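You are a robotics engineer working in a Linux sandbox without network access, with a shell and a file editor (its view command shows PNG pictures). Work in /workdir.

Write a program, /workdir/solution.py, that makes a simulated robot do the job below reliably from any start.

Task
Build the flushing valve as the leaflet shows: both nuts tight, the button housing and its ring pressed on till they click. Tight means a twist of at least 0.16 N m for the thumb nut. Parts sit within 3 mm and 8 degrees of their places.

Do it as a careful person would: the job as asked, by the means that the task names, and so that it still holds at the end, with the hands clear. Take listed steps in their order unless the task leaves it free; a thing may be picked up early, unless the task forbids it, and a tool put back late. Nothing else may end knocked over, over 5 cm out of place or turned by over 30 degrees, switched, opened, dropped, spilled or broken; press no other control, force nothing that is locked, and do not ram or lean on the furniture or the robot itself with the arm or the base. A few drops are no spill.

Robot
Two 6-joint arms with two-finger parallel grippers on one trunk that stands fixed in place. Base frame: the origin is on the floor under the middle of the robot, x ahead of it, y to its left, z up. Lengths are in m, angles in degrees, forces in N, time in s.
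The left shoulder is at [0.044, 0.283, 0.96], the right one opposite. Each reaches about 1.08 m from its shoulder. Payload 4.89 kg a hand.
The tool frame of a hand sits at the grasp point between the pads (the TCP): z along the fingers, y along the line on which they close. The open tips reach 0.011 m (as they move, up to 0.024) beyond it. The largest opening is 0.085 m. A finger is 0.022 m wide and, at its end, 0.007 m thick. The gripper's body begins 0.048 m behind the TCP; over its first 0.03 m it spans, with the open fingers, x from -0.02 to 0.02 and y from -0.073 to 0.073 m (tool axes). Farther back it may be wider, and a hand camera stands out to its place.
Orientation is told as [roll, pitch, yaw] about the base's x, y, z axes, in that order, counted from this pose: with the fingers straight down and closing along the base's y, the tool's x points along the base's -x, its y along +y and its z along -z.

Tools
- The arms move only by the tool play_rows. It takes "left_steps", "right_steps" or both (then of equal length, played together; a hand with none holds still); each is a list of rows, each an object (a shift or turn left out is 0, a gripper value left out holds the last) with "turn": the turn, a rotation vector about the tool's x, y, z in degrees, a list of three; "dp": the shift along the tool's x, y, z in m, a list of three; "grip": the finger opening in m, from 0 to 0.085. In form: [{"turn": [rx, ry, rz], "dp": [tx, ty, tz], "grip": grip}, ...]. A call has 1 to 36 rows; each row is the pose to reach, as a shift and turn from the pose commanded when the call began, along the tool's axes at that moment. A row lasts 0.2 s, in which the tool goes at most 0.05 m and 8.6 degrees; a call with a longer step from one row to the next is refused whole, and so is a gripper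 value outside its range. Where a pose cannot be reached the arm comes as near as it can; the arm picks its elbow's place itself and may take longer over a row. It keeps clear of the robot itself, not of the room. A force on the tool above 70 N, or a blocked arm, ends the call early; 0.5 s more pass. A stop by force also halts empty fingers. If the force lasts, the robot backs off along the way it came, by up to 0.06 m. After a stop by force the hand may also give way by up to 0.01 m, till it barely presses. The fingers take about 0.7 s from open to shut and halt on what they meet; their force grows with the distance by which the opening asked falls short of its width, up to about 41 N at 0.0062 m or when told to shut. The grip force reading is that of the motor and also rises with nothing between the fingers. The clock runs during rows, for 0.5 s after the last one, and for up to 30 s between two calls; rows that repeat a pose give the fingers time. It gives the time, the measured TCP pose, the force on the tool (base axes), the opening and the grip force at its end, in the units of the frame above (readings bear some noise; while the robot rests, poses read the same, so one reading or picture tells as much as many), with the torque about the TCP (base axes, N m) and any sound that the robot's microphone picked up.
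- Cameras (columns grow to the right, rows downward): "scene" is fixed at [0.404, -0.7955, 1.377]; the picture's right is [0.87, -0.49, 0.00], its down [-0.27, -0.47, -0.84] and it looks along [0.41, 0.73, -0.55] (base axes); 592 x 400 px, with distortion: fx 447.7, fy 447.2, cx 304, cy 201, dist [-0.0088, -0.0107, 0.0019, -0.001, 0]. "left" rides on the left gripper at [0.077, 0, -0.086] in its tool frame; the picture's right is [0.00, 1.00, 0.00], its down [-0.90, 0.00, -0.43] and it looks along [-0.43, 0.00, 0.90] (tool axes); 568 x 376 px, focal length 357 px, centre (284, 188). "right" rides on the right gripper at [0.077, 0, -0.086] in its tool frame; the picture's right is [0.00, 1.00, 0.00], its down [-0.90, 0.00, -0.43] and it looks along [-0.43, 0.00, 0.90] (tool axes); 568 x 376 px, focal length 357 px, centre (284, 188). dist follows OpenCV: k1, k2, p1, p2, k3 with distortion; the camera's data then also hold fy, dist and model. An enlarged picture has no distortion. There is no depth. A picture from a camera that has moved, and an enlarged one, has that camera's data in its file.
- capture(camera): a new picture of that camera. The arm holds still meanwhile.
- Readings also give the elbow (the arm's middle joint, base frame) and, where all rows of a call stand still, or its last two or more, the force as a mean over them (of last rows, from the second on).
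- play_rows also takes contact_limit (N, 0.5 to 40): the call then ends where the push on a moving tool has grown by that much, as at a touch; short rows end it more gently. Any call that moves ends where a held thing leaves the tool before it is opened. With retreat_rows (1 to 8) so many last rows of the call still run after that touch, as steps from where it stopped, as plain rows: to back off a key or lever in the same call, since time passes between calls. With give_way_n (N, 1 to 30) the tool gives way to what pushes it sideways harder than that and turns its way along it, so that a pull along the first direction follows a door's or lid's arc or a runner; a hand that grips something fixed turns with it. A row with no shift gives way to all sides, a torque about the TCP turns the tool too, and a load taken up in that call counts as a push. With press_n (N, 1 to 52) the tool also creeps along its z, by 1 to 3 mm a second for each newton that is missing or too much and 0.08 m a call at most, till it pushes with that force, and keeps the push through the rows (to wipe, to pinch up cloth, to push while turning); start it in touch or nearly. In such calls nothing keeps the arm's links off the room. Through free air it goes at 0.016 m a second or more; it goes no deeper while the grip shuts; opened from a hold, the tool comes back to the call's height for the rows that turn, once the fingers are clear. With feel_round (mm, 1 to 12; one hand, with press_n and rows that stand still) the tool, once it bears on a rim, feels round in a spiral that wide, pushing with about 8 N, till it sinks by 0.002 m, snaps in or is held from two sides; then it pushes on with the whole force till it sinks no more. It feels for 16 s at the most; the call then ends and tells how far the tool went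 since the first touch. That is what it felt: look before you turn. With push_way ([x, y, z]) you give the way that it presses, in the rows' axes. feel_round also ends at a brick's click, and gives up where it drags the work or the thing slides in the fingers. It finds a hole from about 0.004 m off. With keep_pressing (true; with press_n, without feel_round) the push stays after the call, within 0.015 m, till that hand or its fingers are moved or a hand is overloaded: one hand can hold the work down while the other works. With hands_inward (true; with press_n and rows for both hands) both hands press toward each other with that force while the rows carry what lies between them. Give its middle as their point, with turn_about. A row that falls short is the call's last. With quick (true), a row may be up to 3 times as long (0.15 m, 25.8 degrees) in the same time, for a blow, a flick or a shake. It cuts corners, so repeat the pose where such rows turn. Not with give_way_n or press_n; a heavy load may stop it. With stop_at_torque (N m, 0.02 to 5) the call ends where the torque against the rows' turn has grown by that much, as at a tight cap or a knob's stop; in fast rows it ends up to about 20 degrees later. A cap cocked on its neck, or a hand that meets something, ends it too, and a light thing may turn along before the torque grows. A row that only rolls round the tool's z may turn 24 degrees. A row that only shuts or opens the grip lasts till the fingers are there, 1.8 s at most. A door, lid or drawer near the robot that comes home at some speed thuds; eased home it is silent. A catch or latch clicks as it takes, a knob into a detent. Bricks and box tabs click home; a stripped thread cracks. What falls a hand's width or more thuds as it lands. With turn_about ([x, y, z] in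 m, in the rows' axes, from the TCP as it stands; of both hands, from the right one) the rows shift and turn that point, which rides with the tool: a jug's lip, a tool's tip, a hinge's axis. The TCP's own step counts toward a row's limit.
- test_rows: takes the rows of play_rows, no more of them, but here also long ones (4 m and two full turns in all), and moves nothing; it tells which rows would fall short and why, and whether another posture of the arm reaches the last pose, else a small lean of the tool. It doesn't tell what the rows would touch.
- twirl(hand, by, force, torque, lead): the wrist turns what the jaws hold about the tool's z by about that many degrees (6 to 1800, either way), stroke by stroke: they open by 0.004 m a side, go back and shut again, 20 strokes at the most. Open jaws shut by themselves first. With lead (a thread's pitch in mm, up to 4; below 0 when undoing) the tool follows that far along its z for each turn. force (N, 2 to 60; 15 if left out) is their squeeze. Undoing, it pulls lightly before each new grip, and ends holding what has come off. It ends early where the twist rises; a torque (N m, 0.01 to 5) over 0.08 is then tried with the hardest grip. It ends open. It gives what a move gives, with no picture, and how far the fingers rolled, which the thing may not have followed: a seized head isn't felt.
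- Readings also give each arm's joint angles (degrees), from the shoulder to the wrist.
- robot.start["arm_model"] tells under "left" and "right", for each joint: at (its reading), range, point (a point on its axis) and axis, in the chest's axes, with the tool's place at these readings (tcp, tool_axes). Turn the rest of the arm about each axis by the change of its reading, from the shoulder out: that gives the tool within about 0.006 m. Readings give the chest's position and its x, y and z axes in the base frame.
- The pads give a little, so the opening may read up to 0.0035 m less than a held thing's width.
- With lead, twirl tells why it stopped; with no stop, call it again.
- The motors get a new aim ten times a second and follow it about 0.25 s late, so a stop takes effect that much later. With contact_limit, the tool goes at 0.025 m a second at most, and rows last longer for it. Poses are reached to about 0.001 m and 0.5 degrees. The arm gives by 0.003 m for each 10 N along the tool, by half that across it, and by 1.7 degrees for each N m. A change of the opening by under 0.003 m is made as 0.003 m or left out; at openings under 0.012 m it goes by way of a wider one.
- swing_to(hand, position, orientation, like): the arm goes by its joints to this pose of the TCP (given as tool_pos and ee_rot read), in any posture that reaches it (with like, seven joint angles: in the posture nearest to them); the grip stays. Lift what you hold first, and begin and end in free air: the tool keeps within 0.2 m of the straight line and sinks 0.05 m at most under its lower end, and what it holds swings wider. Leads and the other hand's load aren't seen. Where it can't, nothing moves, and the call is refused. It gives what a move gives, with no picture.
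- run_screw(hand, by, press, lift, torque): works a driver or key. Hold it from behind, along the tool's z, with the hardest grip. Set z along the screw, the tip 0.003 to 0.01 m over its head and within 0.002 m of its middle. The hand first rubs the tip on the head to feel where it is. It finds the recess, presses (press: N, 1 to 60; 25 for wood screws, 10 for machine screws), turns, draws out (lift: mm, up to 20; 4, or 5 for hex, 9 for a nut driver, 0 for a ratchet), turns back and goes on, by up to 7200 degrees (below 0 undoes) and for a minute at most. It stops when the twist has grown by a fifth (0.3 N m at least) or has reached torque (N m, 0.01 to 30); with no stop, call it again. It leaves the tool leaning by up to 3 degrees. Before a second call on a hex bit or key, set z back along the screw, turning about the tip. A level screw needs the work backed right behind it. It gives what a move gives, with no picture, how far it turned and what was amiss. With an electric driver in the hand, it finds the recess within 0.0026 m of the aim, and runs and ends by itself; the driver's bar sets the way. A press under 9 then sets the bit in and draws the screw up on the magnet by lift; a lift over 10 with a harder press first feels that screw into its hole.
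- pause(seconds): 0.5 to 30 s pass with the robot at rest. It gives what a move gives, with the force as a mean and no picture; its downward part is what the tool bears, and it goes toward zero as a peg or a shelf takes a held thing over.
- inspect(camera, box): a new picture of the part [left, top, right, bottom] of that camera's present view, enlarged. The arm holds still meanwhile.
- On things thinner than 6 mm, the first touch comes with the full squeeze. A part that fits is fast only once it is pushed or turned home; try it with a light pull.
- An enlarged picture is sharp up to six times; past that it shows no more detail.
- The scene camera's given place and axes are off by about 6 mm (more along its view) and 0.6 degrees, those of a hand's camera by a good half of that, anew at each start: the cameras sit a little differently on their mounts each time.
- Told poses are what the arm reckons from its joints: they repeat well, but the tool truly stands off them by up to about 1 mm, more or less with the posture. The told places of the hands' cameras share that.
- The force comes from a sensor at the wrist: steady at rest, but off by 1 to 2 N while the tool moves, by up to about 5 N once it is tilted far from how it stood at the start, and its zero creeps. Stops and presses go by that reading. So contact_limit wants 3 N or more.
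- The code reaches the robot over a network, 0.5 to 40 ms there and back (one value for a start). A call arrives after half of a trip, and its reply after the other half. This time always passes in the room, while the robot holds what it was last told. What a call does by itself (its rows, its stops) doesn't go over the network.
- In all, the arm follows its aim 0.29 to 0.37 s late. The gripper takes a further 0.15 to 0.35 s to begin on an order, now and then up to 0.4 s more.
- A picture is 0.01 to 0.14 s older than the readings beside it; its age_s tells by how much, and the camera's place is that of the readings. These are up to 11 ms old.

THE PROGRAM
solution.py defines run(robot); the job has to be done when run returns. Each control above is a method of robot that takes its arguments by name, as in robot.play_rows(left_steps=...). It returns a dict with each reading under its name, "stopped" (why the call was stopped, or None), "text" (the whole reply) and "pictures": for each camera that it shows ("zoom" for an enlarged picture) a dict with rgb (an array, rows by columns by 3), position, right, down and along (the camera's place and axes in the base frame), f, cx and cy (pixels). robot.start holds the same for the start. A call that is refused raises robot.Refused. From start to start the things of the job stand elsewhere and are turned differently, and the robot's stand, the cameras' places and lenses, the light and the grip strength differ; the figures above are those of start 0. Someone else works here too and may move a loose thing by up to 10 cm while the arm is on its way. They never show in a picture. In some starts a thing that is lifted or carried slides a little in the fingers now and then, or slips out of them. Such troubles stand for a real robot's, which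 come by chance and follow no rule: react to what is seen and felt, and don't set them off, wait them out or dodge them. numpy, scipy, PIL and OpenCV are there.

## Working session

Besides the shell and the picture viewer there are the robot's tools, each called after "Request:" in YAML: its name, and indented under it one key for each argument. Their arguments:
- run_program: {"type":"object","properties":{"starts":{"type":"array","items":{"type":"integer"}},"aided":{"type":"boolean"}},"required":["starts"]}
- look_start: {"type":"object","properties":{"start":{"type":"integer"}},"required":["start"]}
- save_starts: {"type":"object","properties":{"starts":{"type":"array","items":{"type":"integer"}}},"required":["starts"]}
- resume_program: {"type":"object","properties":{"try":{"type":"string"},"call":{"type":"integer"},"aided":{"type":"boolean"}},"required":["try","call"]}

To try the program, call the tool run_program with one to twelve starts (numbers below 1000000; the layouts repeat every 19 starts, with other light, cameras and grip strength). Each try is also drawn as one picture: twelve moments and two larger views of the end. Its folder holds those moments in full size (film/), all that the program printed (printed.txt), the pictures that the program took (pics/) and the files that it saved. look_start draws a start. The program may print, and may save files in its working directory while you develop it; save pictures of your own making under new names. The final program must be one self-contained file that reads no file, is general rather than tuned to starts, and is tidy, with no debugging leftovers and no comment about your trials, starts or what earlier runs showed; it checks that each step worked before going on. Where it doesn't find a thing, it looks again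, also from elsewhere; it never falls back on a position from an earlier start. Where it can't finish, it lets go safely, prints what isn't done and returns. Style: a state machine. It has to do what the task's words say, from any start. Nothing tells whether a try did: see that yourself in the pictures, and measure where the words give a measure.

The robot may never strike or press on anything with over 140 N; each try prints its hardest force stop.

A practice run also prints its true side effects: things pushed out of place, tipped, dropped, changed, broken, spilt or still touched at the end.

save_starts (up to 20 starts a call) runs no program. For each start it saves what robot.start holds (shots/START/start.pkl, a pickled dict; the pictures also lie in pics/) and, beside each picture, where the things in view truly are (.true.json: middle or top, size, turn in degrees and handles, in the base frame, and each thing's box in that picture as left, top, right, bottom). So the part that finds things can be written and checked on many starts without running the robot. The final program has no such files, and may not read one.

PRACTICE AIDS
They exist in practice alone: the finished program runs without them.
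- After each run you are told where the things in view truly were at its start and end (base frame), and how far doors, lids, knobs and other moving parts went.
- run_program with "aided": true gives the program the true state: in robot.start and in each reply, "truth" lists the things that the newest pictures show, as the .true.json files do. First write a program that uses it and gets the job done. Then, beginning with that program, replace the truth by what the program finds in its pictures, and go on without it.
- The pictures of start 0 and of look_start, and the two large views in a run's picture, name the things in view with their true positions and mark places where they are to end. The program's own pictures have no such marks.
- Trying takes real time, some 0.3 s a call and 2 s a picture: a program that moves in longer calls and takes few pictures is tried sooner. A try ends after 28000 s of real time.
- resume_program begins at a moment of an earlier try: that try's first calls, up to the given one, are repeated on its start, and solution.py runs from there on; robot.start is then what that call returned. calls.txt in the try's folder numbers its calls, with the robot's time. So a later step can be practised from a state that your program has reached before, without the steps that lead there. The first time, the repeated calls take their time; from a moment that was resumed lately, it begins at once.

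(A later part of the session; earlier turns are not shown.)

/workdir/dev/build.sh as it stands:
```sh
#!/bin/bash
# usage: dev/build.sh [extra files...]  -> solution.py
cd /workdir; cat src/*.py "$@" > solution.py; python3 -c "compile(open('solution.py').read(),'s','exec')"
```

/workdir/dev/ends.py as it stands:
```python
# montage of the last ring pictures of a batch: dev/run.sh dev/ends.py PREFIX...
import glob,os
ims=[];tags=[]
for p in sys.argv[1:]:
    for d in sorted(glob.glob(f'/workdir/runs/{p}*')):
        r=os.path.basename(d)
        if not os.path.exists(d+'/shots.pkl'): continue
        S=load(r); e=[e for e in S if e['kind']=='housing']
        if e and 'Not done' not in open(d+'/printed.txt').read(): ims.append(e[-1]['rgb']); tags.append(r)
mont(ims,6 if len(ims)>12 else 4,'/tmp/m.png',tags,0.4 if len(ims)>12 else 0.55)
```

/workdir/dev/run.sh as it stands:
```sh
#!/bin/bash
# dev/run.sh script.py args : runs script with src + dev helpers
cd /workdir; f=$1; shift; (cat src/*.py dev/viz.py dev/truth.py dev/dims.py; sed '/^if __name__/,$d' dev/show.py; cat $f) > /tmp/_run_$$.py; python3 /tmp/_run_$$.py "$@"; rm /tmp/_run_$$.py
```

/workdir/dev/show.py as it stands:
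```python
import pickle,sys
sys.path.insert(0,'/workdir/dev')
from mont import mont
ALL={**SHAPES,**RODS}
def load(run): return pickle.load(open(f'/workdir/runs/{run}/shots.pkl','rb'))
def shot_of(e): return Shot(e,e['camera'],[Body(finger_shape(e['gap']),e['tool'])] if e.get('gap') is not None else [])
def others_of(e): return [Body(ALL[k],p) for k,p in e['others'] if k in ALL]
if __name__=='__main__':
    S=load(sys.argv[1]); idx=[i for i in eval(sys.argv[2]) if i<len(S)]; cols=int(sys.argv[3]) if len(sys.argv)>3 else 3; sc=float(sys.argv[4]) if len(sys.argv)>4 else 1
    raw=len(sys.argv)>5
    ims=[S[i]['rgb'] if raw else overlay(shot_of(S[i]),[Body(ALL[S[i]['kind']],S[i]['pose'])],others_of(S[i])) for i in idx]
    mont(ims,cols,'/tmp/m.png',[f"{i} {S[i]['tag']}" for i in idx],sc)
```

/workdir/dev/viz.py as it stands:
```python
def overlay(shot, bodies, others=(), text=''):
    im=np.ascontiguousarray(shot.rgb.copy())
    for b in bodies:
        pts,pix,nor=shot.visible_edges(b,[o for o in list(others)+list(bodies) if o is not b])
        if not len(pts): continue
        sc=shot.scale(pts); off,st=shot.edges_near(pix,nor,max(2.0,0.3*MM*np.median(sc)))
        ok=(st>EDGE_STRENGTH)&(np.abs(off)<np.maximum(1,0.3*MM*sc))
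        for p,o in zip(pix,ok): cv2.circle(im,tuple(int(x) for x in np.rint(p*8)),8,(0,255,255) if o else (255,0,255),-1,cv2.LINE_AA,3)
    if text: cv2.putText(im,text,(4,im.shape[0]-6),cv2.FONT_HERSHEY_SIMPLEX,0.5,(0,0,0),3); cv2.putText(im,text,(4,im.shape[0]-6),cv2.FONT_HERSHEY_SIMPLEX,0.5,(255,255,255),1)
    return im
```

```bash
cd /workdir && grep -v "    fit" runs/046_start75/log.txt | cut -c1-170 | head -110; dev/run.sh dev/ends.py 046 >/dev/null 2>&1
```

```text
[1010.6 #502] jams 3
[1010.6 #502] PLAN 
[1010.6 #502]     -> SURVEY None [ 0.878 -0.263] 0.0s
[1010.6 #502] SURVEY 
[1125.2 #585]     found [('large button', array([ 877., -261.,  741.]), 0), ('small button', array([ 827., -145.,  938.]), 80)]
[1125.2 #585] PLAN 
[1125.2 #585]     -> PICK ('small button', 'right', 95) [ 0.787 -0.019] 0.1s
[1125.2 #585] PICK small button right
[1140.8 #596]     grip 15.6 of 38.5 force 42.5
[1140.8 #596]   SETBACK the small button is not in the fingers
[1140.8 #596] RECOVER small button right
[1142.7 #597]     play_rows {} stopped= None ['heard=thud'] F [-0.8, -1.2, -1.1] T [0.17, -0.19, 0.09] z [0.8291, -0.146, 0.9486]  gap 0.0564
[1144.5 #598] PLAN 
[1144.5 #598]     -> SURVEY None [ 0.787 -0.019] 0.0s
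[1144.5 #598] SURVEY 
[1202.4 #637]     found [('small button', array([708., -30., 761.]), 90), ('large button', array([ 877., -261.,  741.]), 0)]
[1202.4 #637] PLAN 
[1202.4 #637]     -> PICK ('small button', 'right', 55) [ 0.718 -0.058] 0.1s
[1202.4 #637] PICK small button right
[1214.6 #646]     grip 38.8 of 38.5 force 42.5
[1216.0 #647]     grip 38.8 of 38.5 force 42.8
[1216.0 #647] SET_DOWN small button right
[1221.3 #649]     grip 38.8 of 38.5 force 42.4
[1221.3 #650]     in hand change [-0.45 -0.11  1.42] [ 0.  -0.6 -0.2] bias [-0.  0.  0.]
[1228.6 #655] PLAN 
[1228.6 #655]     -> PICK ('small button', 'right', 0) None 0.0s
[1228.6 #655] PICK small button right
[1243.6 #667]     grip 15.6 of 15.4 force 43.1
[1245.0 #668]     grip 15.6 of 15.4 force 42.8
[1245.0 #668] AIM small button right
[1252.0 #671]     grip 15.6 of 15.4 force 42.8
[1252.0 #672]     in hand change [-0.42 -0.3   1.5 ] [0.  2.1 0.3] bias [-0.6  0.   0.9]
[1254.8 #675]     grip 15.6 of 15.4 force 43.2
[1254.8 #676]     in hand change [-0.24 -0.03  0.44] [0.1 0.1 0.1] bias [-0.6  0.   0.9]
[1254.8 #678] INSERT small button right
[1262.5 #684]     grip 15.6 of 15.4 force 43.0
[1262.5 #684]     over seat -0.51  F [-3.1  0.9  1.3]
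[1262.5 #684]     over seat -0.51  F [-3.1  0.9  1.3]
[1262.5 #684] CHECK small button right
[1267.5 #690]   SETBACK the small button is not in its place
[1267.5 #690] RECOVER small button right
[1270.8 #692] PLAN 
[1270.8 #692]     -> SURVEY None None 0.0s
[1270.8 #692] SURVEY 
[1320.2 #729]     found [('small button', array([ 844., -160.,  909.]), 2), ('large button', array([ 877., -261.,  741.]), 0)]
[1320.2 #729] PLAN 
[1320.2 #729]     -> PLAN None None 0.0s
[1320.2 #729] PLAN 
[1320.2 #729]     -> PICK ('large button', 'right', 15) [ 0.893 -0.292] 0.1s
[1320.2 #729] PICK large button right
[1332.3 #739]     grip 40.0 of 39.8 force 42.7
[1333.7 #740]     grip 40.0 of 39.8 force 43.0
[1333.7 #740] SET_DOWN large button right
[1336.2 #742]     grip 40.0 of 39.8 force 42.5
[1336.2 #743]     in hand change [0.15 0.1  0.27] [-0.1 -0.3  0.3] bias [-0.1  0.   0.1]
[1340.2 #744]     play_rows {'contact_limit': 4} stopped= the force on the tool changed by as much as was asked; the commanded p [] F [0.4, -1.0, 0.4] T [0.1, 0.08, -0.05
[1343.4 #748] PLAN 
[1343.4 #748]     -> PICK ('large button', 'right', 0) None 0.0s
[1343.4 #748] PICK large button right
[1355.0 #759]     grip 40.0 of 39.8 force 42.2
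[1356.4 #760]     grip 40.0 of 39.8 force 42.4
[1356.4 #760] AIM large button right
[1360.7 #762]     grip 40.0 of 39.8 force 42.9
[1360.7 #763]     in hand change [ 0.23  0.1  -0.  ] [-0.1  0.  -0.2] bias [-0.8  0.   1.2]
[1360.7 #765] INSERT large button right
[1368.8 #771]     play_rows {'contact_limit': 5} stopped= the force on the tool changed by as much as was asked; the commanded p [] F [-0.1, -0.7, -0.3] T [0.1, -0.03, 0.
[1368.8 #771]     grip 40.0 of 39.8 force 42.7
[1368.8 #771]     over seat 9.34  F [-0.1 -0.7 -0.3]
[1386.6 #772]     play_rows {'press_n': 8, 'feel_round': 2} stopped= None [] F [-1.1, 2.0, 7.5] T [0.11, 0.0, 0.05] z [0.838, -0.1642, 0.9467]  gap 0.04
[1389.6 #773]     play_rows {'press_n': 3} stopped= None [] F [0.0, -0.4, 2.2] T [0.04, 0.0, 0.01] z [0.8382, -0.1647, 0.9468]  gap 0.04
[1389.6 #773]     grip 40.0 of 39.8 force 42.4
[1389.6 #773]     over seat 0.43  F [ 0.  -0.4  2.2]
[1389.6 #773] CHECK large button right
[1394.2 #779]     seated off [ 1.5  -1.65  0.  ]
[1394.2 #779] PLAN 
[1394.2 #779]     -> PICK ('ring', 'right', 0) None 0.1s
[1394.2 #779] PICK ring right
[1406.6 #789]     grip 56.0 of 56 force 43.2
[1408.0 #790]     grip 56.0 of 56 force 42.4
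[1408.0 #790] AIM ring right
[1411.7 #791]     play_rows {} stopped= the held thing left the tool; the commanded pose is now the measured o ['heard=thud'] F [-0.7, -0.9, -0.7] T [0.12, -0.11, -0.01] 
[1411.7 #791]   SETBACK the right arm was stopped: stopped in row 16 (right hand): the held thing left the tool; the commanded pose is now the measured one
[1411.7 #791] RECOVER ring right
[1415.5 #793] PLAN 
[1415.5 #793]     -> SURVEY None None 0.0s
[1415.5 #793] SURVEY 
[1465.7 #831]     found [('ring', array([ 814., -432.,  756.]), 180)]
[1465.7 #831] PLAN 
[1465.7 #831]     -> PICK ('ring', 'right', 145) [ 0.842 -0.422] 0.1s
[1465.7 #831] PICK ring right
[1478.2 #841]     grip 55.2 of 56 force 42.2
[1479.6 #842]     grip 55.2 of 56 force 42.6
[1479.6 #842] SET_DOWN ring right
[1486.1 #845]     grip 55.2 of 56 force 42.5
[1486.1 #846]     in hand change [ 0.5  -0.01  0.91] [ 0.  -0.1 -0. ] bias [-1.1  0.   1.7]
[1490.0 #847]     play_rows {'contact_limit': 4} stopped= the force on the tool changed by as much as was asked; the commanded p [] F [-1.4, -3.6, 0.0] T [0.39, -0.07, -0
[1493.9 #850] PLAN 
[1493.9 #850]     -> SURVEY ('ring', 'right', 145) [ 0.842 -0.422] 0.0s
[1493.9 #850] SURVEY 
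[1546.2 #892]     found [('ring', array([ 838., -420.,  769.]), 90)]
[1546.2 #892] PLAN 
[1546.2 #892]     -> PICK ('ring', 'right', 55) [ 0.81 -0.43] 0.1s
[1546.2 #892] PICK ring right
[1561.6 #902]     grip 56.0 of 56 force 42.7
[1563.0 #903]     grip 56.0 of 56 force 42.4
[1563.0 #903] SET_DOWN ring right
[1567.7 #905]     grip 56.0 of 56 force 42.7
[1567.7 #906]     in hand change [-1.73 -0.15  2.65] [-0.  -0.3  0. ] bias [-0.  0.  0.]
[1571.5 #907]     play_rows {'contact_limit': 4} stopped= the force on the tool changed by as much as was asked; the commanded p [] F [-1.9, -3.6, -0.3] T [0.43, -0.09, -
[1574.7 #911] PLAN 
```

View /tmp/m.png

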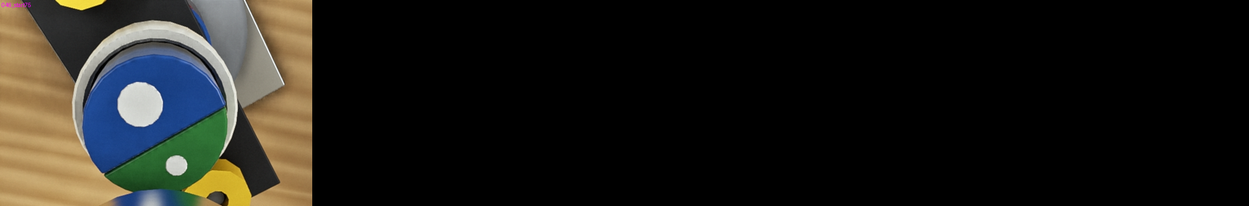

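```bash
cd /workdir && grep -n "#67[89]\]\|#68[0-9]\]\|#690\]\|#76[345]\]\|#77[4-9]\]" runs/046_start75/log.txt | grep fit | cut -c1-190; tail -32 runs/046_start75/log.txt | cut -c1-160
```

```text
180:[1254.8 #678]     fit145 housing sup 0.92 c 0.88 d [-0.2  0.4 -0.3] r [-0. -0.  0.] at [ 842.4 -160.8  885.4]
186:[1267.5 #689]     fit146 ? sup 0.78 c 0.74 d [-0.3  0.6 -0.4] r [ 0.2  0.2 19.7] at [ 840.9 -160.6  740.2]
187:[1267.5 #689]     fit147 ? sup 0.78 c 0.73 d [-0. -0.  0.] r [-0.  0.  0.] at [ 840.9 -160.6  740.2]
188:[1267.5 #690]     fit148 small button sup 0.99 c 0.96 d [ 0.8 -2.   0.8] r [ 0.1 -0.1  1.1] at [ 843.4 -162.   912.5]
245:[1360.7 #763]     fit181 large button sup 0.96 c 0.90 d [-0.4 -0.2  0.2] r [0.1 0.1 0.2] at [ 866.9 -140.8  952.8]
247:[1360.7 #764]     fit182 ? sup 0.85 c 0.81 d [-0.3  0.5 -0.9] r [0.2 0.2 6. ] at [ 840.6 -160.2  739.8]
248:[1360.7 #765]     fit183 housing sup 0.90 c 0.88 d [ 0.5 -0.2 -0.2] r [-0.  0.  0.] at [ 842.4 -160.5  885.4]
258:[1394.2 #778]     fit184 ? sup 0.86 c 0.84 d [ 0.5  0.2 -0.8] r [ 0.3  0.1 19.9] at [ 840.9 -160.   739.9]
259:[1394.2 #779]     fit185 large button sup 1.00 c 0.98 d [ 0.3 -0.1  0.9] r [0. 0. 0.] at [ 843.  -160.5  912.6]
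[1574.7 #911] PLAN 
[1574.7 #911]     -> PICK ('ring', 'right', 0) None 0.1s
[1574.7 #911] PICK ring right
[1580.2 #914]     fit246 ring sup 0.92 c 0.89 d [-0.5  0.9 -0. ] r [0.1 0.1 0. ] at [ 810.  -428.7  740.7]
[1580.2 #914]     fit247 ring sup 0.92 c 0.89 d [-0.1  2.  -0.1] r [12.1  0.2 -0. ] at [ 809.9 -428.7  740.7]
[1580.2 #914]     fit248 ring sup 0.51 c 0.50 d [-0.5  0.1 22.1] r [-0.3 -0.8  0. ] at [ 809.5 -428.6  766.8]
[1582.9 #917]     fit249 ring sup 0.98 c 0.97 d [-0.1 -0.  -0.2] r [0.1 0.2 0. ] at [ 809.9 -428.7  740.5]
[1587.5 #921]     grip 55.2 of 56 force 41.9
[1589.0 #922]     grip 55.2 of 56 force 42.0
[1589.0 #922] AIM ring right
[1594.1 #924]     grip 54.8 of 56 force 41.4
[1594.1 #925]     fit250 ring sup 0.97 c 0.96 d [-0.   0.4  0.6] r [-0.   0.4  0. ] at [ 879.8 -153.4  954.3]
[1594.1 #925]     in hand change [-0.5   0.37  0.  ] [-0.   0.4 -0. ] bias [-0.1  0.   0.2]
[1594.1 #926]     fit251 ? sup 0.95 c 0.89 d [ 0.1  0.3 -1. ] r [0.3 0.2 6. ] at [ 840.5 -160.2  739.7]
[1594.1 #927]     fit252 housing sup 0.92 c 0.66 d [ 0.5 -0.3  0. ] r [-0.  0. -0.] at [ 842.3 -160.6  885.7]
[1594.1 #927] INSERT ring right
[1602.3 #933]     play_rows {'contact_limit': 5} stopped= the force on the tool changed by as much as was asked; the commanded p [] F [0.6, -0.4, 1.0] T [0.08, 
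[1602.3 #933]     grip 54.8 of 56 force 41.7
[1602.3 #933]     over seat 0.90  F [ 0.6 -0.4  1. ]
[1602.3 #933]     over seat 0.90  F [ 0.6 -0.4  1. ]
[1602.3 #933] PRESS ring right
[1605.3 #934]     play_rows {'press_n': 20} stopped= None [] F [-0.8, -0.7, 20.0] T [0.1, 0.16, 0.0] z [0.8426, -0.1604, 0.9334]  gap 0.0548
[1608.3 #935]     play_rows {'press_n': 3} stopped= None [] F [0.2, -0.5, 3.0] T [0.1, 0.06, 0.0] z [0.8421, -0.1609, 0.9337]  gap 0.0548
[1618.8 #943]     play_rows {'press_n': 50} stopped= None ['heard=snap'] F [-5.2, -0.7, 52.8] T [0.0, 0.32, -0.03] z [0.8428, -0.1599, 0.9458]  gap 0.05
[1620.6 #944]     play_rows {'press_n': 3} stopped= the held thing left the tool; the commanded pose is now the measured o [] F [0.5, -0.5, 0.1] T [0.04, 0.07, 
[1623.2 #946] CHECK ring right
[1627.6 #951]     fit253 ? sup 0.83 c 0.77 d [ 0.1 -0.2 -0.2] r [ 0.1  0.1 20. ] at [ 840.5 -160.5  740.5]
[1627.6 #952]     fit254 ring sup 0.96 c 0.93 d [-0.1  0.2 -0.1] r [ 0.   0.1 -0. ] at [ 842.3 -160.6  911.6]
[1627.6 #952]     seated off [ 1.39 -1.25  0.  ]
[1627.6 #952] PLAN 
[1627.6 #952]     -> FINISH None None 0.0s
[1627.6 #952] FINISH 
```

```bash
cd /workdir && dev/build.sh dev/truth.py dev/hooks.py; rm -rf /tmp/src_047; cp -r src /tmp/src_047; cp solution.py dev/good_047.py
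```

```text
(no output)
```

Request:
run_program:
  starts: [87,88,89,90,91,92,93,94,95,96,97,98]

```text
start 87: the program ran to its end; ended at 1050 s after 544 calls; force stops 0; side effects: none; picture: runs/047_start87/film.png
truly, at the start (base frame, m): flushing valve base middle [0.865, 0.032, 0.819], turned 172.0 degrees; valve seal middle [0.784, 0.4, 0.747], turned -77.0 degrees; overflow pipe middle [0.736, 0.197, 0.796], turned -159.0 degrees; large float middle [0.832, 0.218, 0.757], turned -138.0 degrees; small float middle [0.87, 0.326, 0.75], turned -90.0 degrees; valve bridge middle [0.868, -0.182, 0.745], turned 116.0 degrees; large button middle [0.7, -0.052, 0.752], turned 100.0 degrees; small button middle [0.743, 0.052, 0.752], turned 102.0 degrees; thumb nut middle [0.748, 0.295, 0.748], turned -100.0 degrees; thumb nut middle [0.766, -0.13, 0.748], turned -96.0 degrees; button housing middle [0.779, -0.309, 0.758], turned -113.0 degrees; button ring middle [0.769, -0.222, 0.747], turned 86.0 degrees
truly, at the end (base frame, m): flushing valve base middle [0.717, 0.055, 0.819], turned 170.0 degrees; valve seal middle [0.717, 0.055, 0.777], turned -55.0 degrees; overflow pipe middle [0.717, 0.056, 0.84], turned 175.0 degrees; large float middle [0.717, 0.055, 0.813], turned -159.0 degrees; small float middle [0.717, 0.056, 0.84], turned -115.0 degrees; valve bridge middle [0.717, 0.056, 0.88], turned 170.0 degrees; large button middle [0.708, 0.057, 0.923], turned -9.0 degrees; small button middle [0.728, 0.054, 0.923], turned -9.0 degrees; thumb nut middle [0.761, 0.048, 0.893], turned -162.0 degrees; thumb nut middle [0.673, 0.063, 0.893], turned 5.0 degrees; button housing middle [0.717, 0.056, 0.903], turned -63.0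 degrees; button ring middle [0.717, 0.056, 0.919], turned 15.0 degrees

start 88: the program ran to its end; ended at 1046 s after 540 calls; force stops 0; side effects: none; picture: runs/047_start88/film.png
truly, at the start (base frame, m): flushing valve base middle [0.71, 0.022, 0.819], turned 4.0 degrees; valve seal middle [0.925, 0.075, 0.747], turned -145.0 degrees; overflow pipe middle [0.841, -0.022, 0.796], turned 118.0 degrees; large float middle [0.811, 0.195, 0.757], turned -95.0 degrees; small float middle [0.677, 0.158, 0.75], turned -37.0 degrees; valve bridge middle [0.994, -0.13, 0.745], turned 88.0 degrees; large button middle [0.782, -0.231, 0.752], turned -45.0 degrees; small button middle [0.937, -0.028, 0.752], turned -27.0 degrees; thumb nut middle [0.721, -0.137, 0.748], turned -160.0 degrees; thumb nut middle [0.73, -0.264, 0.748], turned 176.0 degrees; button housing middle [0.912, -0.381, 0.758], turned -86.0 degrees; button ring middle [0.95, -0.271, 0.747], turned 36.0 degrees
truly, at the end (base frame, m): flushing valve base middle [0.71, 0.021, 0.819], turned 0.0 degrees; valve seal middle [0.71, 0.021, 0.777], turned 178.0 degrees; overflow pipe middle [0.71, 0.021, 0.84], turned 118.0 degrees; large float middle [0.709, 0.02, 0.813], turned -126.0 degrees; small float middle [0.709, 0.02, 0.84], turned -52.0 degrees; valve bridge middle [0.71, 0.021, 0.88], turned 180.0 degrees; large button middle [0.702, 0.021, 0.923], turned 0.0 degrees; small button middle [0.722, 0.021, 0.923], turned 0.0 degrees; thumb nut middle [0.755, 0.021, 0.893], turned 132.0 degrees; thumb nut middle [0.665, 0.021, 0.893], turned 116.0 degrees; button housing middle [0.71, 0.021, 0.903], turned -54.0 degrees; button ring middle [0.71, 0.021, 0.919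], turned 36.0 degrees

start 89: the program ran to its end; ended at 1153 s after 599 calls; force stops 0; side effects: none; picture: runs/047_start89/film.png
truly, at the start (base frame, m): flushing valve base middle [0.801, -0.089, 0.819], turned 168.0 degrees; valve seal middle [0.699, 0.332, 0.747], turned 178.0 degrees; overflow pipe middle [0.73, 0.219, 0.796], turned -103.0 degrees; large float middle [0.779, 0.325, 0.757], turned -69.0 degrees; small float middle [0.888, 0.208, 0.75], turned -20.0 degrees; valve bridge middle [0.947, -0.173, 0.745], turned -59.0 degrees; large button middle [0.773, 0.018, 0.752], turned 86.0 degrees; small button middle [0.81, 0.099, 0.752], turned 79.0 degrees; thumb nut middle [0.992, 0.014, 0.748], turned 151.0 degrees; thumb nut middle [1.051, -0.137, 0.748], turned -163.0 degrees; button housing middle [0.891, -0.366, 0.758], turned 13.0 degrees; button ring middle [0.738, -0.274, 0.747], turned 93.0 degrees
truly, at the end (base frame, m): flushing valve base middle [0.754, -0.027, 0.819], turned 132.0 degrees; valve seal middle [0.754, -0.027, 0.777], turned 174.0 degrees; overflow pipe middle [0.754, -0.026, 0.84], turned -135.0 degrees; large float middle [0.753, -0.027, 0.813], turned -105.0 degrees; small float middle [0.754, -0.027, 0.84], turned -52.0 degrees; valve bridge middle [0.754, -0.027, 0.88], turned -48.0 degrees; large button middle [0.748, -0.021, 0.923], turned -48.0 degrees; small button middle [0.762, -0.035, 0.923], turned -48.0 degrees; thumb nut middle [0.784, -0.06, 0.893], turned 67.0 degrees; thumb nut middle [0.724, 0.006, 0.893], turned -86.0 degrees; button housing middle [0.754, -0.027, 0.903], turned 10.0 degrees; button ring middle [0.754, -0.027, 0.919], turned 121.0 degrees

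start 90: the program ran to its end; ended at 1159 s after 608 calls; force stops 0; side effects: none; picture: runs/047_start90/film.png
truly, at the start (base frame, m): flushing valve base middle [0.89, 0.034, 0.819], turned 157.0 degrees; valve seal middle [0.701, 0.232, 0.747], turned -147.0 degrees; overflow pipe middle [0.677, -0.201, 0.796], turned 156.0 degrees; large float middle [0.814, 0.218, 0.757], turned -150.0 degrees; small float middle [0.665, -0.033, 0.75], turned -32.0 degrees; valve bridge middle [0.91, -0.149, 0.745], turned -116.0 degrees; large button middle [0.898, -0.261, 0.752], turned -131.0 degrees; small button middle [0.986, -0.383, 0.752], turned 51.0 degrees; thumb nut middle [0.748, -0.06, 0.748], turned -98.0 degrees; thumb nut middle [0.813, -0.208, 0.748], turned 1.0 degrees; button housing middle [0.747, -0.319, 0.758], turned -93.0 degrees; button ring middle [0.794, -0.399, 0.747], turned -2.0 degrees
truly, at the end (base frame, m): flushing valve base middle [0.725, 0.063, 0.819], turned 157.0 degrees; valve seal middle [0.725, 0.063, 0.777], turned -124.0 degrees; overflow pipe middle [0.725, 0.063, 0.84], turned 159.0 degrees; large float middle [0.724, 0.063, 0.813], turned -169.0 degrees; small float middle [0.725, 0.063, 0.84], turned -70.0 degrees; valve bridge middle [0.726, 0.063, 0.88], turned 157.0 degrees; large button middle [0.718, 0.066, 0.923], turned -22.0 degrees; small button middle [0.738, 0.059, 0.923], turned -22.0 degrees; thumb nut middle [0.766, 0.046, 0.893], turned 145.0 degrees; thumb nut middle [0.683, 0.081, 0.893], turned 107.0 degrees; button housing middle [0.726, 0.063, 0.903], turned -71.0 degrees; button ring middle [0.726, 0.063, 0.919], turned 65.0 degrees
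aim: the right arm was stopped: stopped in row 11 (right hand): the held thing left the tool; the commanded pose is now the measured one

start 91: the program ran to its end; ended at 1301 s after 737 calls; force stops 0; side effects: none; picture: runs/047_start91/film.png
truly, at the start (base frame, m): flushing valve base middle [0.845, 0.132, 0.819], turned -88.0 degrees; valve seal middle [0.835, 0.471, 0.747], turned 11.0 degrees; overflow pipe middle [1.025, 0.233, 0.796], turned -150.0 degrees; large float middle [0.912, 0.257, 0.757], turned 177.0 degrees; small float middle [0.931, 0.418, 0.75], turned -82.0 degrees; valve bridge middle [0.998, 0.088, 0.745], turned 26.0 degrees; large button middle [0.664, -0.214, 0.752], turned -23.0 degrees; small button middle [0.692, 0.161, 0.752], turned -18.0 degrees; thumb nut middle [0.706, 0.083, 0.748], turned 178.0 degrees; thumb nut middle [0.788, -0.103, 0.748], turned -110.0 degrees; button housing middle [0.858, -0.071, 0.758], turned 97.0 degrees; button ring middle [0.7, -0.034, 0.747], turned 67.0 degrees
truly, at the end (base frame, m): flushing valve base middle [0.823, 0.124, 0.819], turned -104.0 degrees; valve seal middle [0.823, 0.124, 0.777], turned -101.0 degrees; overflow pipe middle [0.824, 0.124, 0.841], turned 166.0 degrees; large float middle [0.824, 0.125, 0.813], turned 116.0 degrees; small float middle [0.823, 0.125, 0.84], turned -65.0 degrees; valve bridge middle [0.823, 0.124, 0.88], turned -103.0 degrees; large button middle [0.824, 0.13, 0.923], turned -105.0 degrees; small button middle [0.82, 0.111, 0.923], turned -105.0 degrees; thumb nut middle [0.812, 0.08, 0.893], turned -146.0 degrees; thumb nut middle [0.834, 0.168, 0.893], turned -14.0 degrees; button housing middle [0.823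, 0.124, 0.903], turned 158.0 degrees; button ring middle [0.823, 0.124, 0.919], turned 44.0 degrees
check: the seal is not where it was
aim: the left arm was stopped: stopped in row 4 (left hand): the held thing left the tool; the commanded pose is now the measured one

start 92: the program ran to its end; ended at 2976 s after 1943 calls; force stops 0; side effects: none; picture: runs/047_start92/film.png
truly, at the start (base frame, m): flushing valve base middle [0.907, -0.134, 0.819], turned 169.0 degrees; valve seal middle [0.851, -0.003, 0.747], turned -148.0 degrees; overflow pipe middle [0.869, 0.122, 0.796], turned 153.0 degrees; large float middle [0.7, 0.074, 0.757], turned 59.0 degrees; small float middle [0.757, -0.14, 0.75], turned 40.0 degrees; valve bridge middle [0.983, -0.432, 0.745], turned -1.0 degrees; large button middle [0.71, -0.345, 0.752], turned -123.0 degrees; small button middle [0.794, 0.065, 0.752], turned 77.0 degrees; thumb nut middle [0.729, -0.065, 0.748], turned -159.0 degrees; thumb nut middle [0.673, -0.152, 0.748], turned 79.0 degrees; button housing middle [0.858, -0.317, 0.758], turned 163.0 degrees; button ring middle [0.803, -0.51, 0.747], turned 26.0 degrees
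truly, at the end (base frame, m): flushing valve base middle [0.757, -0.157, 0.819], turned 168.0 degrees; valve seal middle [0.757, -0.158, 0.777], turned -132.0 degrees; overflow pipe middle [0.757, -0.157, 0.84], turned 110.0 degrees; large float middle [0.756, -0.157, 0.813], turned 10.0 degrees; small float middle [0.757, -0.158, 0.84], turned -20.0 degrees; valve bridge middle [0.758, -0.158, 0.88], turned -12.0 degrees; large button middle [0.71, -0.345, 0.752], turned -123.0 degrees; small button middle [0.794, 0.065, 0.752], turned 77.0 degrees; thumb nut middle [0.713, -0.148, 0.893], turned 117.0 degrees; thumb nut middle [0.801, -0.167, 0.893], turned 3.0 degrees; button housing middle [0.758, -0.157, 0.903], turned 165.0 degrees; button ring middle [0.803, -0.51, 0.747], turned 26.0 degrees
aim: the right arm was stopped: stopped in row 12 (right hand): the held thing left the tool; the commanded pose is now the measured one
survey: not found on the table: bridge
pick: the nut is not where it was
press: the housing did not click
press: the housing did not click
press: the housing did not click
press: the housing did not click
press: the housing did not click
press: the housing did not click
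press: the housing did not click
press: the housing did not click
press: the housing did not click
press: the housing did not click
press: the housing did not click
press: the housing did not click
press: the housing did not click
press: the housing did not click
press: the housing did not click
press: the housing did not click
press: the housing did not click
press: the housing did not click
Not done: housing, small button, large button, ring

start 93: the program ran to its end; ended at 1297 s after 712 calls; force stops 0; side effects: none; picture: runs/047_start93/film.png
truly, at the start (base frame, m): flushing valve base middle [0.938, -0.162, 0.819], turned 121.0 degrees; valve seal middle [0.728, 0.026, 0.747], turned -58.0 degrees; overflow pipe middle [0.868, 0.017, 0.796], turned -52.0 degrees; large float middle [0.733, 0.238, 0.757], turned 3.0 degrees; small float middle [0.86, 0.162, 0.75], turned 81.0 degrees; valve bridge middle [0.861, -0.34, 0.745], turned 40.0 degrees; large button middle [0.677, -0.251, 0.752], turned -165.0 degrees; small button middle [0.715, -0.345, 0.752], turned -87.0 degrees; thumb nut middle [0.94, 0.033, 0.748], turned 133.0 degrees; thumb nut middle [0.778, -0.173, 0.748], turned 35.0 degrees; button housing middle [0.71, -0.145, 0.758], turned -113.0 degrees; button ring middle [0.695, -0.44, 0.747], turned 37.0 degrees
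truly, at the end (base frame, m): flushing valve base middle [0.76, -0.01, 0.819], turned 98.0 degrees; valve seal middle [0.761, -0.01, 0.777], turned -83.0 degrees; overflow pipe middle [0.76, -0.01, 0.84], turned -88.0 degrees; large float middle [0.761, -0.01, 0.813], turned -63.0 degrees; small float middle [0.76, -0.01, 0.84], turned 30.0 degrees; valve bridge middle [0.76, -0.01, 0.88], turned -82.0 degrees; large button middle [0.76, -0.002, 0.923], turned -81.0 degrees; small button middle [0.762, -0.022, 0.923], turned -82.0 degrees; thumb nut middle [0.767, -0.055, 0.893], turned -119.0 degrees; thumb nut middle [0.754, 0.034, 0.893], turned 62.0 degrees; button housing middle [0.76, -0.01, 0.903], turned -73.0 degrees; button ring middle [0.76, -0.01, 0.919], turned -59.0 degrees
pick: the bridge is not where it was

start 94: the program ran to its end; ended at 1410 s after 835 calls; force stops 0; side effects: none; picture: runs/047_start94/film.png
truly, at the start (base frame, m): flushing valve base middle [0.914, -0.045, 0.819], turned 9.0 degrees; valve seal middle [0.684, 0.057, 0.747], turned 136.0 degrees; overflow pipe middle [0.766, 0.078, 0.796], turned 91.0 degrees; large float middle [0.906, 0.13, 0.757], turned -67.0 degrees; small float middle [0.771, -0.002, 0.75], turned -55.0 degrees; valve bridge middle [0.916, -0.338, 0.745], turned 89.0 degrees; large button middle [0.813, -0.329, 0.752], turned 128.0 degrees; small button middle [0.709, -0.112, 0.752], turned 42.0 degrees; thumb nut middle [0.877, -0.435, 0.748], turned -170.0 degrees; thumb nut middle [0.821, -0.242, 0.748], turned 166.0 degrees; button housing middle [0.69, -0.26, 0.758], turned 69.0 degrees; button ring middle [0.675, -0.439, 0.747], turned -41.0 degrees
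truly, at the end (base frame, m): flushing valve base middle [0.832, -0.129, 0.819], turned 29.0 degrees; valve seal middle [0.833, -0.128, 0.777], turned 90.0 degrees; overflow pipe middle [0.832, -0.128, 0.84], turned 106.0 degrees; large float middle [0.833, -0.128, 0.813], turned -92.0 degrees; small float middle [0.833, -0.129, 0.84], turned -57.0 degrees; valve bridge middle [0.833, -0.128, 0.88], turned -151.0 degrees; large button middle [0.825, -0.133, 0.923], turned 32.0 degrees; small button middle [0.842, -0.123, 0.923], turned 32.0 degrees; thumb nut middle [0.793, -0.15, 0.893], turned -76.0 degrees; thumb nut middle [0.872, -0.107, 0.893], turned 69.0 degrees; button housing middle [0.833, -0.128, 0.903], turned 91.0 degrees; button ring middle [0.833, -0.128, 0.919], turned -41.0 degrees
pick: the large float is not where it was
aim: the right arm was stopped: stopped in row 5 (right hand): the held thing left the tool; the commanded pose is now the measured one
aim: the right arm was stopped: stopped in row 15 (right hand): the held thing left the tool; the commanded pose is now the measured one
aim: the right arm was stopped: stopped in row 8 (right hand): the held thing left the tool; the commanded pose is now the measured one

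start 95: the program ran to its end; ended at 1534 s after 875 calls; force stops 0; side effects: none; picture: runs/047_start95/film.png
truly, at the start (base frame, m): flushing valve base middle [0.895, 0.195, 0.819], turned -33.0 degrees; valve seal middle [0.688, 0.178, 0.747], turned 80.0 degrees; overflow pipe middle [0.689, 0.082, 0.796], turned -177.0 degrees; large float middle [0.85, 0.042, 0.757], turned -159.0 degrees; small float middle [0.685, -0.115, 0.75], turned -19.0 degrees; valve bridge middle [0.815, -0.15, 0.745], turned -40.0 degrees; large button middle [0.701, -0.204, 0.752], turned -161.0 degrees; small button middle [0.724, -0.351, 0.752], turned 109.0 degrees; thumb nut middle [0.884, -0.039, 0.748], turned -146.0 degrees; thumb nut middle [0.648, -0.18, 0.748], turned -72.0 degrees; button housing middle [0.826, -0.31, 0.758], turned 152.0 degrees; button ring middle [0.81, -0.427, 0.747], turned -167.0 degrees
truly, at the end (base frame, m): flushing valve base middle [0.742, 0.037, 0.819], turned 24.0 degrees; valve seal middle [0.741, 0.037, 0.777], turned -5.0 degrees; overflow pipe middle [0.742, 0.037, 0.84], turned 148.0 degrees; large float middle [0.742, 0.037, 0.813], turned 172.0 degrees; small float middle [0.742, 0.037, 0.84], turned -25.0 degrees; valve bridge middle [0.742, 0.038, 0.88], turned 24.0 degrees; large button middle [0.733, 0.035, 0.923], turned 24.0 degrees; small button middle [0.752, 0.042, 0.923], turned 24.0 degrees; thumb nut middle [0.783, 0.056, 0.893], turned 170.0 degrees; thumb nut middle [0.701, 0.019, 0.893], turned -146.0 degrees; button housing middle [0.742, 0.038, 0.903], turned 176.0 degrees; button ring middle [0.742, 0.038, 0.919], turned -157.0 degrees
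aim: the left arm was stopped: stopped in row 5 (left hand): the held thing left the tool; the commanded pose is now the measured one
aim: the right arm was stopped: stopped in row 6 (right hand): the held thing left the tool; the commanded pose is now the measured one
aim: the right arm was stopped: stopped in row 20 (right hand): the held thing left the tool; the commanded pose is now the measured one

start 96: the program ran to its end; ended at 1077 s after 596 calls; force stops 0; side effects: none; picture: runs/047_start96/film.png
truly, at the start (base frame, m): flushing valve base middle [0.811, -0.158, 0.819], turned 103.0 degrees; valve seal middle [0.913, 0.127, 0.747], turned -48.0 degrees; overflow pipe middle [0.649, 0.034, 0.796], turned 62.0 degrees; large float middle [0.779, 0.091, 0.757], turned -138.0 degrees; small float middle [0.898, -0.025, 0.75], turned 41.0 degrees; valve bridge middle [0.908, -0.344, 0.745], turned 143.0 degrees; large button middle [0.929, -0.126, 0.752], turned 41.0 degrees; small button middle [0.643, -0.448, 0.752], turned -37.0 degrees; thumb nut middle [0.803, -0.303, 0.748], turned 67.0 degrees; thumb nut middle [0.76, -0.024, 0.748], turned -74.0 degrees; button housing middle [0.66, -0.556, 0.758], turned -88.0 degrees; button ring middle [0.723, -0.406, 0.747], turned 168.0 degrees
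truly, at the end (base frame, m): flushing valve base middle [0.812, -0.157, 0.819], turned 104.0 degrees; valve seal middle [0.812, -0.157, 0.777], turned -75.0 degrees; overflow pipe middle [0.812, -0.156, 0.841], turned 16.0 degrees; large float middle [0.811, -0.156, 0.813], turned 166.0 degrees; small float middle [0.812, -0.156, 0.84], turned -6.0 degrees; valve bridge middle [0.813, -0.157, 0.88], turned 103.0 degrees; large button middle [0.811, -0.148, 0.923], turned -76.0 degrees; small button middle [0.815, -0.168, 0.923], turned -76.0 degrees; thumb nut middle [0.823, -0.201, 0.893], turned 146.0 degrees; thumb nut middle [0.801, -0.113, 0.893], turned 25.0 degrees; button housing middle [0.813, -0.157, 0.903], turned -89.0 degrees; button ring middle [0.813, -0.157, 0.919], turned 152.0 degrees
pick: the nut is not where it was

start 97: the program ran to its end; ended at 1186 s after 639 calls; force stops 0; side effects: none; picture: runs/047_start97/film.png
truly, at the start (base frame, m): flushing valve base middle [0.946, -0.035, 0.819], turned 95.0 degrees; valve seal middle [0.677, -0.052, 0.747], turned 172.0 degrees; overflow pipe middle [0.692, 0.05, 0.796], turned -40.0 degrees; large float middle [0.904, 0.127, 0.757], turned 49.0 degrees; small float middle [0.756, 0.292, 0.75], turned -40.0 degrees; valve bridge middle [0.776, -0.208, 0.745], turned -53.0 degrees; large button middle [0.808, -0.01, 0.752], turned 148.0 degrees; small button middle [0.775, -0.464, 0.752], turned -157.0 degrees; thumb nut middle [0.748, -0.378, 0.748], turned 88.0 degrees; thumb nut middle [0.681, -0.208, 0.748], turned 44.0 degrees; button housing middle [0.666, -0.347, 0.758], turned 47.0 degrees; button ring middle [0.868, -0.398, 0.747], turned 57.0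 degrees
truly, at the end (base frame, m): flushing valve base middle [0.723, -0.045, 0.819], turned 20.0 degrees; valve seal middle [0.723, -0.045, 0.777], turned -144.0 degrees; overflow pipe middle [0.723, -0.045, 0.84], turned -63.0 degrees; large float middle [0.723, -0.044, 0.813], turned 40.0 degrees; small float middle [0.722, -0.045, 0.84], turned -64.0 degrees; valve bridge middle [0.723, -0.045, 0.88], turned 20.0 degrees; large button middle [0.73, -0.042, 0.923], turned -160.0 degrees; small button middle [0.711, -0.049, 0.923], turned -159.0 degrees; thumb nut middle [0.765, -0.029, 0.893], turned -112.0 degrees; thumb nut middle [0.681, -0.061, 0.893], turned -6.0 degrees; button housing middle [0.723, -0.045, 0.903], turned 66.0 degrees; button ring middle [0.723, -0.045, 0.919], turned 122.0 degrees
pick: the large button is not where it was

start 98: the program ran to its end; ended at 1096 s after 578 calls; force stops 0; side effects: none; picture: runs/047_start98/film.png
truly, at the start (base frame, m): flushing valve base middle [0.822, -0.119, 0.819], turned 113.0 degrees; valve seal middle [0.858, 0.015, 0.747], turned -92.0 degrees; overflow pipe middle [0.95, 0.048, 0.796], turned 100.0 degrees; large float middle [0.855, 0.132, 0.757], turned -138.0 degrees; small float middle [0.692, 0.138, 0.75], turned 162.0 degrees; valve bridge middle [0.972, -0.211, 0.745], turned 81.0 degrees; large button middle [0.685, -0.161, 0.752], turned 10.0 degrees; small button middle [0.977, -0.4, 0.752], turned -128.0 degrees; thumb nut middle [0.787, -0.362, 0.748], turned 140.0 degrees; thumb nut middle [0.653, -0.392, 0.748], turned 6.0 degrees; button housing middle [0.966, -0.088, 0.758], turned -113.0 degrees; button ring middle [0.878, -0.391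, 0.747], turned -113.0 degrees
truly, at the end (base frame, m): flushing valve base middle [0.824, -0.118, 0.819], turned 105.0 degrees; valve seal middle [0.824, -0.118, 0.777], turned -77.0 degrees; overflow pipe middle [0.823, -0.118, 0.84], turned 69.0 degrees; large float middle [0.822, -0.118, 0.813], turned 162.0 degrees; small float middle [0.823, -0.119, 0.84], turned 103.0 degrees; valve bridge middle [0.824, -0.119, 0.88], turned -75.0 degrees; large button middle [0.822, -0.111, 0.923], turned -75.0 degrees; small button middle [0.827, -0.13, 0.923], turned -75.0 degrees; thumb nut middle [0.812, -0.075, 0.893], turned -170.0 degrees; thumb nut middle [0.835, -0.162, 0.893], turned 73.0 degrees; button housing middle [0.824, -0.119, 0.903], turned -142.0 degrees; button ring middle [0.824, -0.119, 0.919], turned -113.0 degrees
```

```bash
cd /workdir; dev/run.sh dev/ends.py 047 >/dev/null 2>&1; grep -v "    fit" runs/047_start92/log.txt | awk '/PICK bridge/{f=1} f' | head -90 | cut -c1-190
```

```text
[ 281.8 #196] PICK bridge right
[ 297.9 #207]     grip 42.1 of 46.7 force 48.4
[ 299.3 #208]     grip 42.1 of 46.7 force 48.2
[ 299.3 #208] SET_DOWN bridge right
[ 301.8 #210]     grip 42.1 of 46.7 force 48.2
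[ 301.8 #211]     in hand change [-0.16  2.1   0.27] [-0.3  0.1 -0.1] bias [-0.2  0.1  0.3]
[ 305.9 #212]     play_rows {'contact_limit': 4} stopped= the force on the tool changed by as much as was asked; the commanded p [] F [-0.6, 0.3, 0.7] T [-0.07, 0.0, -0.01] z [0.8937, -0.429
[ 309.2 #216] PLAN 
[ 309.2 #216]     -> PICK ('seal', 'right', 0) None 0.3s
[ 309.2 #216] PICK seal right
[ 323.4 #228]     grip 20.8 of 26 force 48.4
[ 324.8 #229]     grip 21.3 of 26 force 48.6
[ 324.8 #229] AIM seal right
[ 329.0 #231]     grip 20.8 of 26 force 48.0
[ 329.0 #232]     in hand change [-0.26  0.65  0.51] [-0.   0.1 -0. ] bias [-0.   0.   0.1]
[ 329.0 #234] INSERT seal right
[ 338.7 #240]     grip 20.3 of 26 force 48.8
[ 338.7 #240]     over seat 48.58  F [-0.2 -0.3  0. ]
[ 345.0 #243] CHECK seal right
[ 350.9 #249]     seated off [ 0.13 -0.56  0.  ]
[ 350.9 #249] PLAN 
[ 350.9 #249]     -> PICK ('pipe', 'right', 0) None 0.0s
[ 350.9 #249] PICK pipe right
[ 364.1 #259]     grip 29.9 of 30 force 48.5
[ 365.5 #260]     grip 29.9 of 30 force 49.0
[ 365.5 #260] AIM pipe right
[ 371.2 #262]     grip 29.9 of 30 force 48.5
[ 371.2 #263]     in hand change [-0.24 -0.09  0.  ] [-0.   0.2 -0. ] bias [-0.  0.  0.]
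[ 371.2 #265] INSERT pipe right
[ 382.4 #270]     grip 29.9 of 30 force 48.6
[ 382.4 #270]     over seat 0.10  F [-0.5  0.2  4.2]
[ 382.4 #270]     over seat 0.10  F [-0.5  0.2  4.2]
[ 382.4 #270] CHECK pipe right
[ 388.0 #276]     seated off [-0.19 -0.32  0.  ]
[ 388.0 #276] PLAN 
[ 388.0 #276]     -> PICK ('large float', 'right', 0) None 0.1s
[ 388.0 #276] PICK large float right
[ 400.2 #286]     grip 54.1 of 54 force 47.5
[ 401.7 #287]     grip 54.1 of 54 force 48.4
[ 401.7 #287] AIM large float right
[ 406.8 #289]     grip 54.1 of 54 force 47.8
[ 406.8 #290]     in hand change [-0.46  0.01  0.21] [-0.   0.1 -0. ] bias [ 0. -0. -0.]
[ 406.8 #292] INSERT large float right
[ 419.4 #299]     grip 53.6 of 54 force 46.4
[ 419.4 #299]     over seat 20.99  F [-0.1  0.   0.4]
[ 419.4 #299]     over seat 20.99  F [-0.1  0.   0.4]
[ 419.4 #299] CHECK large float right
[ 424.9 #305]     seated off [-0.89 -0.45  0.  ]
[ 424.9 #305] PLAN 
[ 424.9 #305]     -> PICK ('small float', 'right', 0) None 0.1s
[ 424.9 #305] PICK small float right
[ 437.4 #315]     grip 45.5 of 46 force 48.5
[ 438.8 #316]     grip 45.5 of 46 force 48.8
[ 438.8 #316] AIM small float right
[ 443.4 #318]     grip 45.5 of 46 force 48.7
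[ 443.4 #319]     in hand change [0.   0.08 0.32] [-0.   0.1 -0. ] bias [ 0. -0. -0.]
[ 443.4 #321] INSERT small float right
[ 455.2 #328]     grip 45.5 of 46 force 48.7
[ 455.2 #328]     over seat -0.12  F [-0.5 -0.6  2.9]
[ 455.2 #328]     over seat -0.12  F [-0.5 -0.6  2.9]
[ 455.2 #328] CHECK small float right
[ 460.7 #334]     seated off [-0.37 -0.02  0.  ]
[ 460.7 #334] PLAN 
[ 460.7 #334]     -> PICK ('bridge', 'right', 0) None 0.0s
[ 460.7 #334] PICK bridge right
[ 473.2 #344]     grip 48.1 of 48 force 48.3
[ 474.6 #345]     grip 48.1 of 48 force 48.9
[ 474.6 #345] AIM bridge right
[ 477.4 #346]     play_rows {} stopped= the held thing left the tool; the commanded pose is now the measured o ['heard=thud'] F [-0.3, -0.2, -0.2] T [0.02, -0.05, -0.01] z [0.876, -0.2471, 0
[ 477.4 #346]   SETBACK the right arm was stopped: stopped in row 12 (right hand): the held thing left the tool; the commanded pose is now the measured one
[ 477.4 #346] RECOVER bridge right
[ 481.1 #348] PLAN 
[ 481.1 #348]     -> SURVEY None None 0.0s
[ 481.1 #348] SURVEY 
[ 582.0 #434]   SETBACK not found on the table: bridge
[ 582.0 #434] RECOVER 
[ 582.0 #434] PLAN 
[ 582.0 #434]     -> SURVEY None None 0.0s
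[ 582.0 #434] SURVEY 
[ 688.0 #520]     found [('bridge', array([ 920., -219.,  748.]), 8)]
[ 688.0 #520] PLAN 
[ 688.0 #520]     -> PICK ('nut', 'right', 0) [ 0.645 -0.055] 0.5s
[ 688.0 #520] PICK nut right
[ 698.9 #528]     grip 24.7 of 24.5 force 48.4
[ 700.3 #529]     grip 24.7 of 24.5 force 49.2
[ 700.3 #529] SET_DOWN nut right
[ 703.1 #531]     grip 24.7 of 24.5 force 48.8
[ 703.1 #532]     in hand change [-0.34  0.15  0.67] [0.  0.1 0. ] bias [-0.1  0.   0.1]
[ 707.2 #533]     play_rows {'contact_limit': 4} stopped= the force on the tool changed by as much as was asked; the commanded p [] F [-0.2, -0.4, 1.6] T [0.05, -0.03, 0.01] z [0.6449, -0.05
[ 710.5 #537] PLAN 
```

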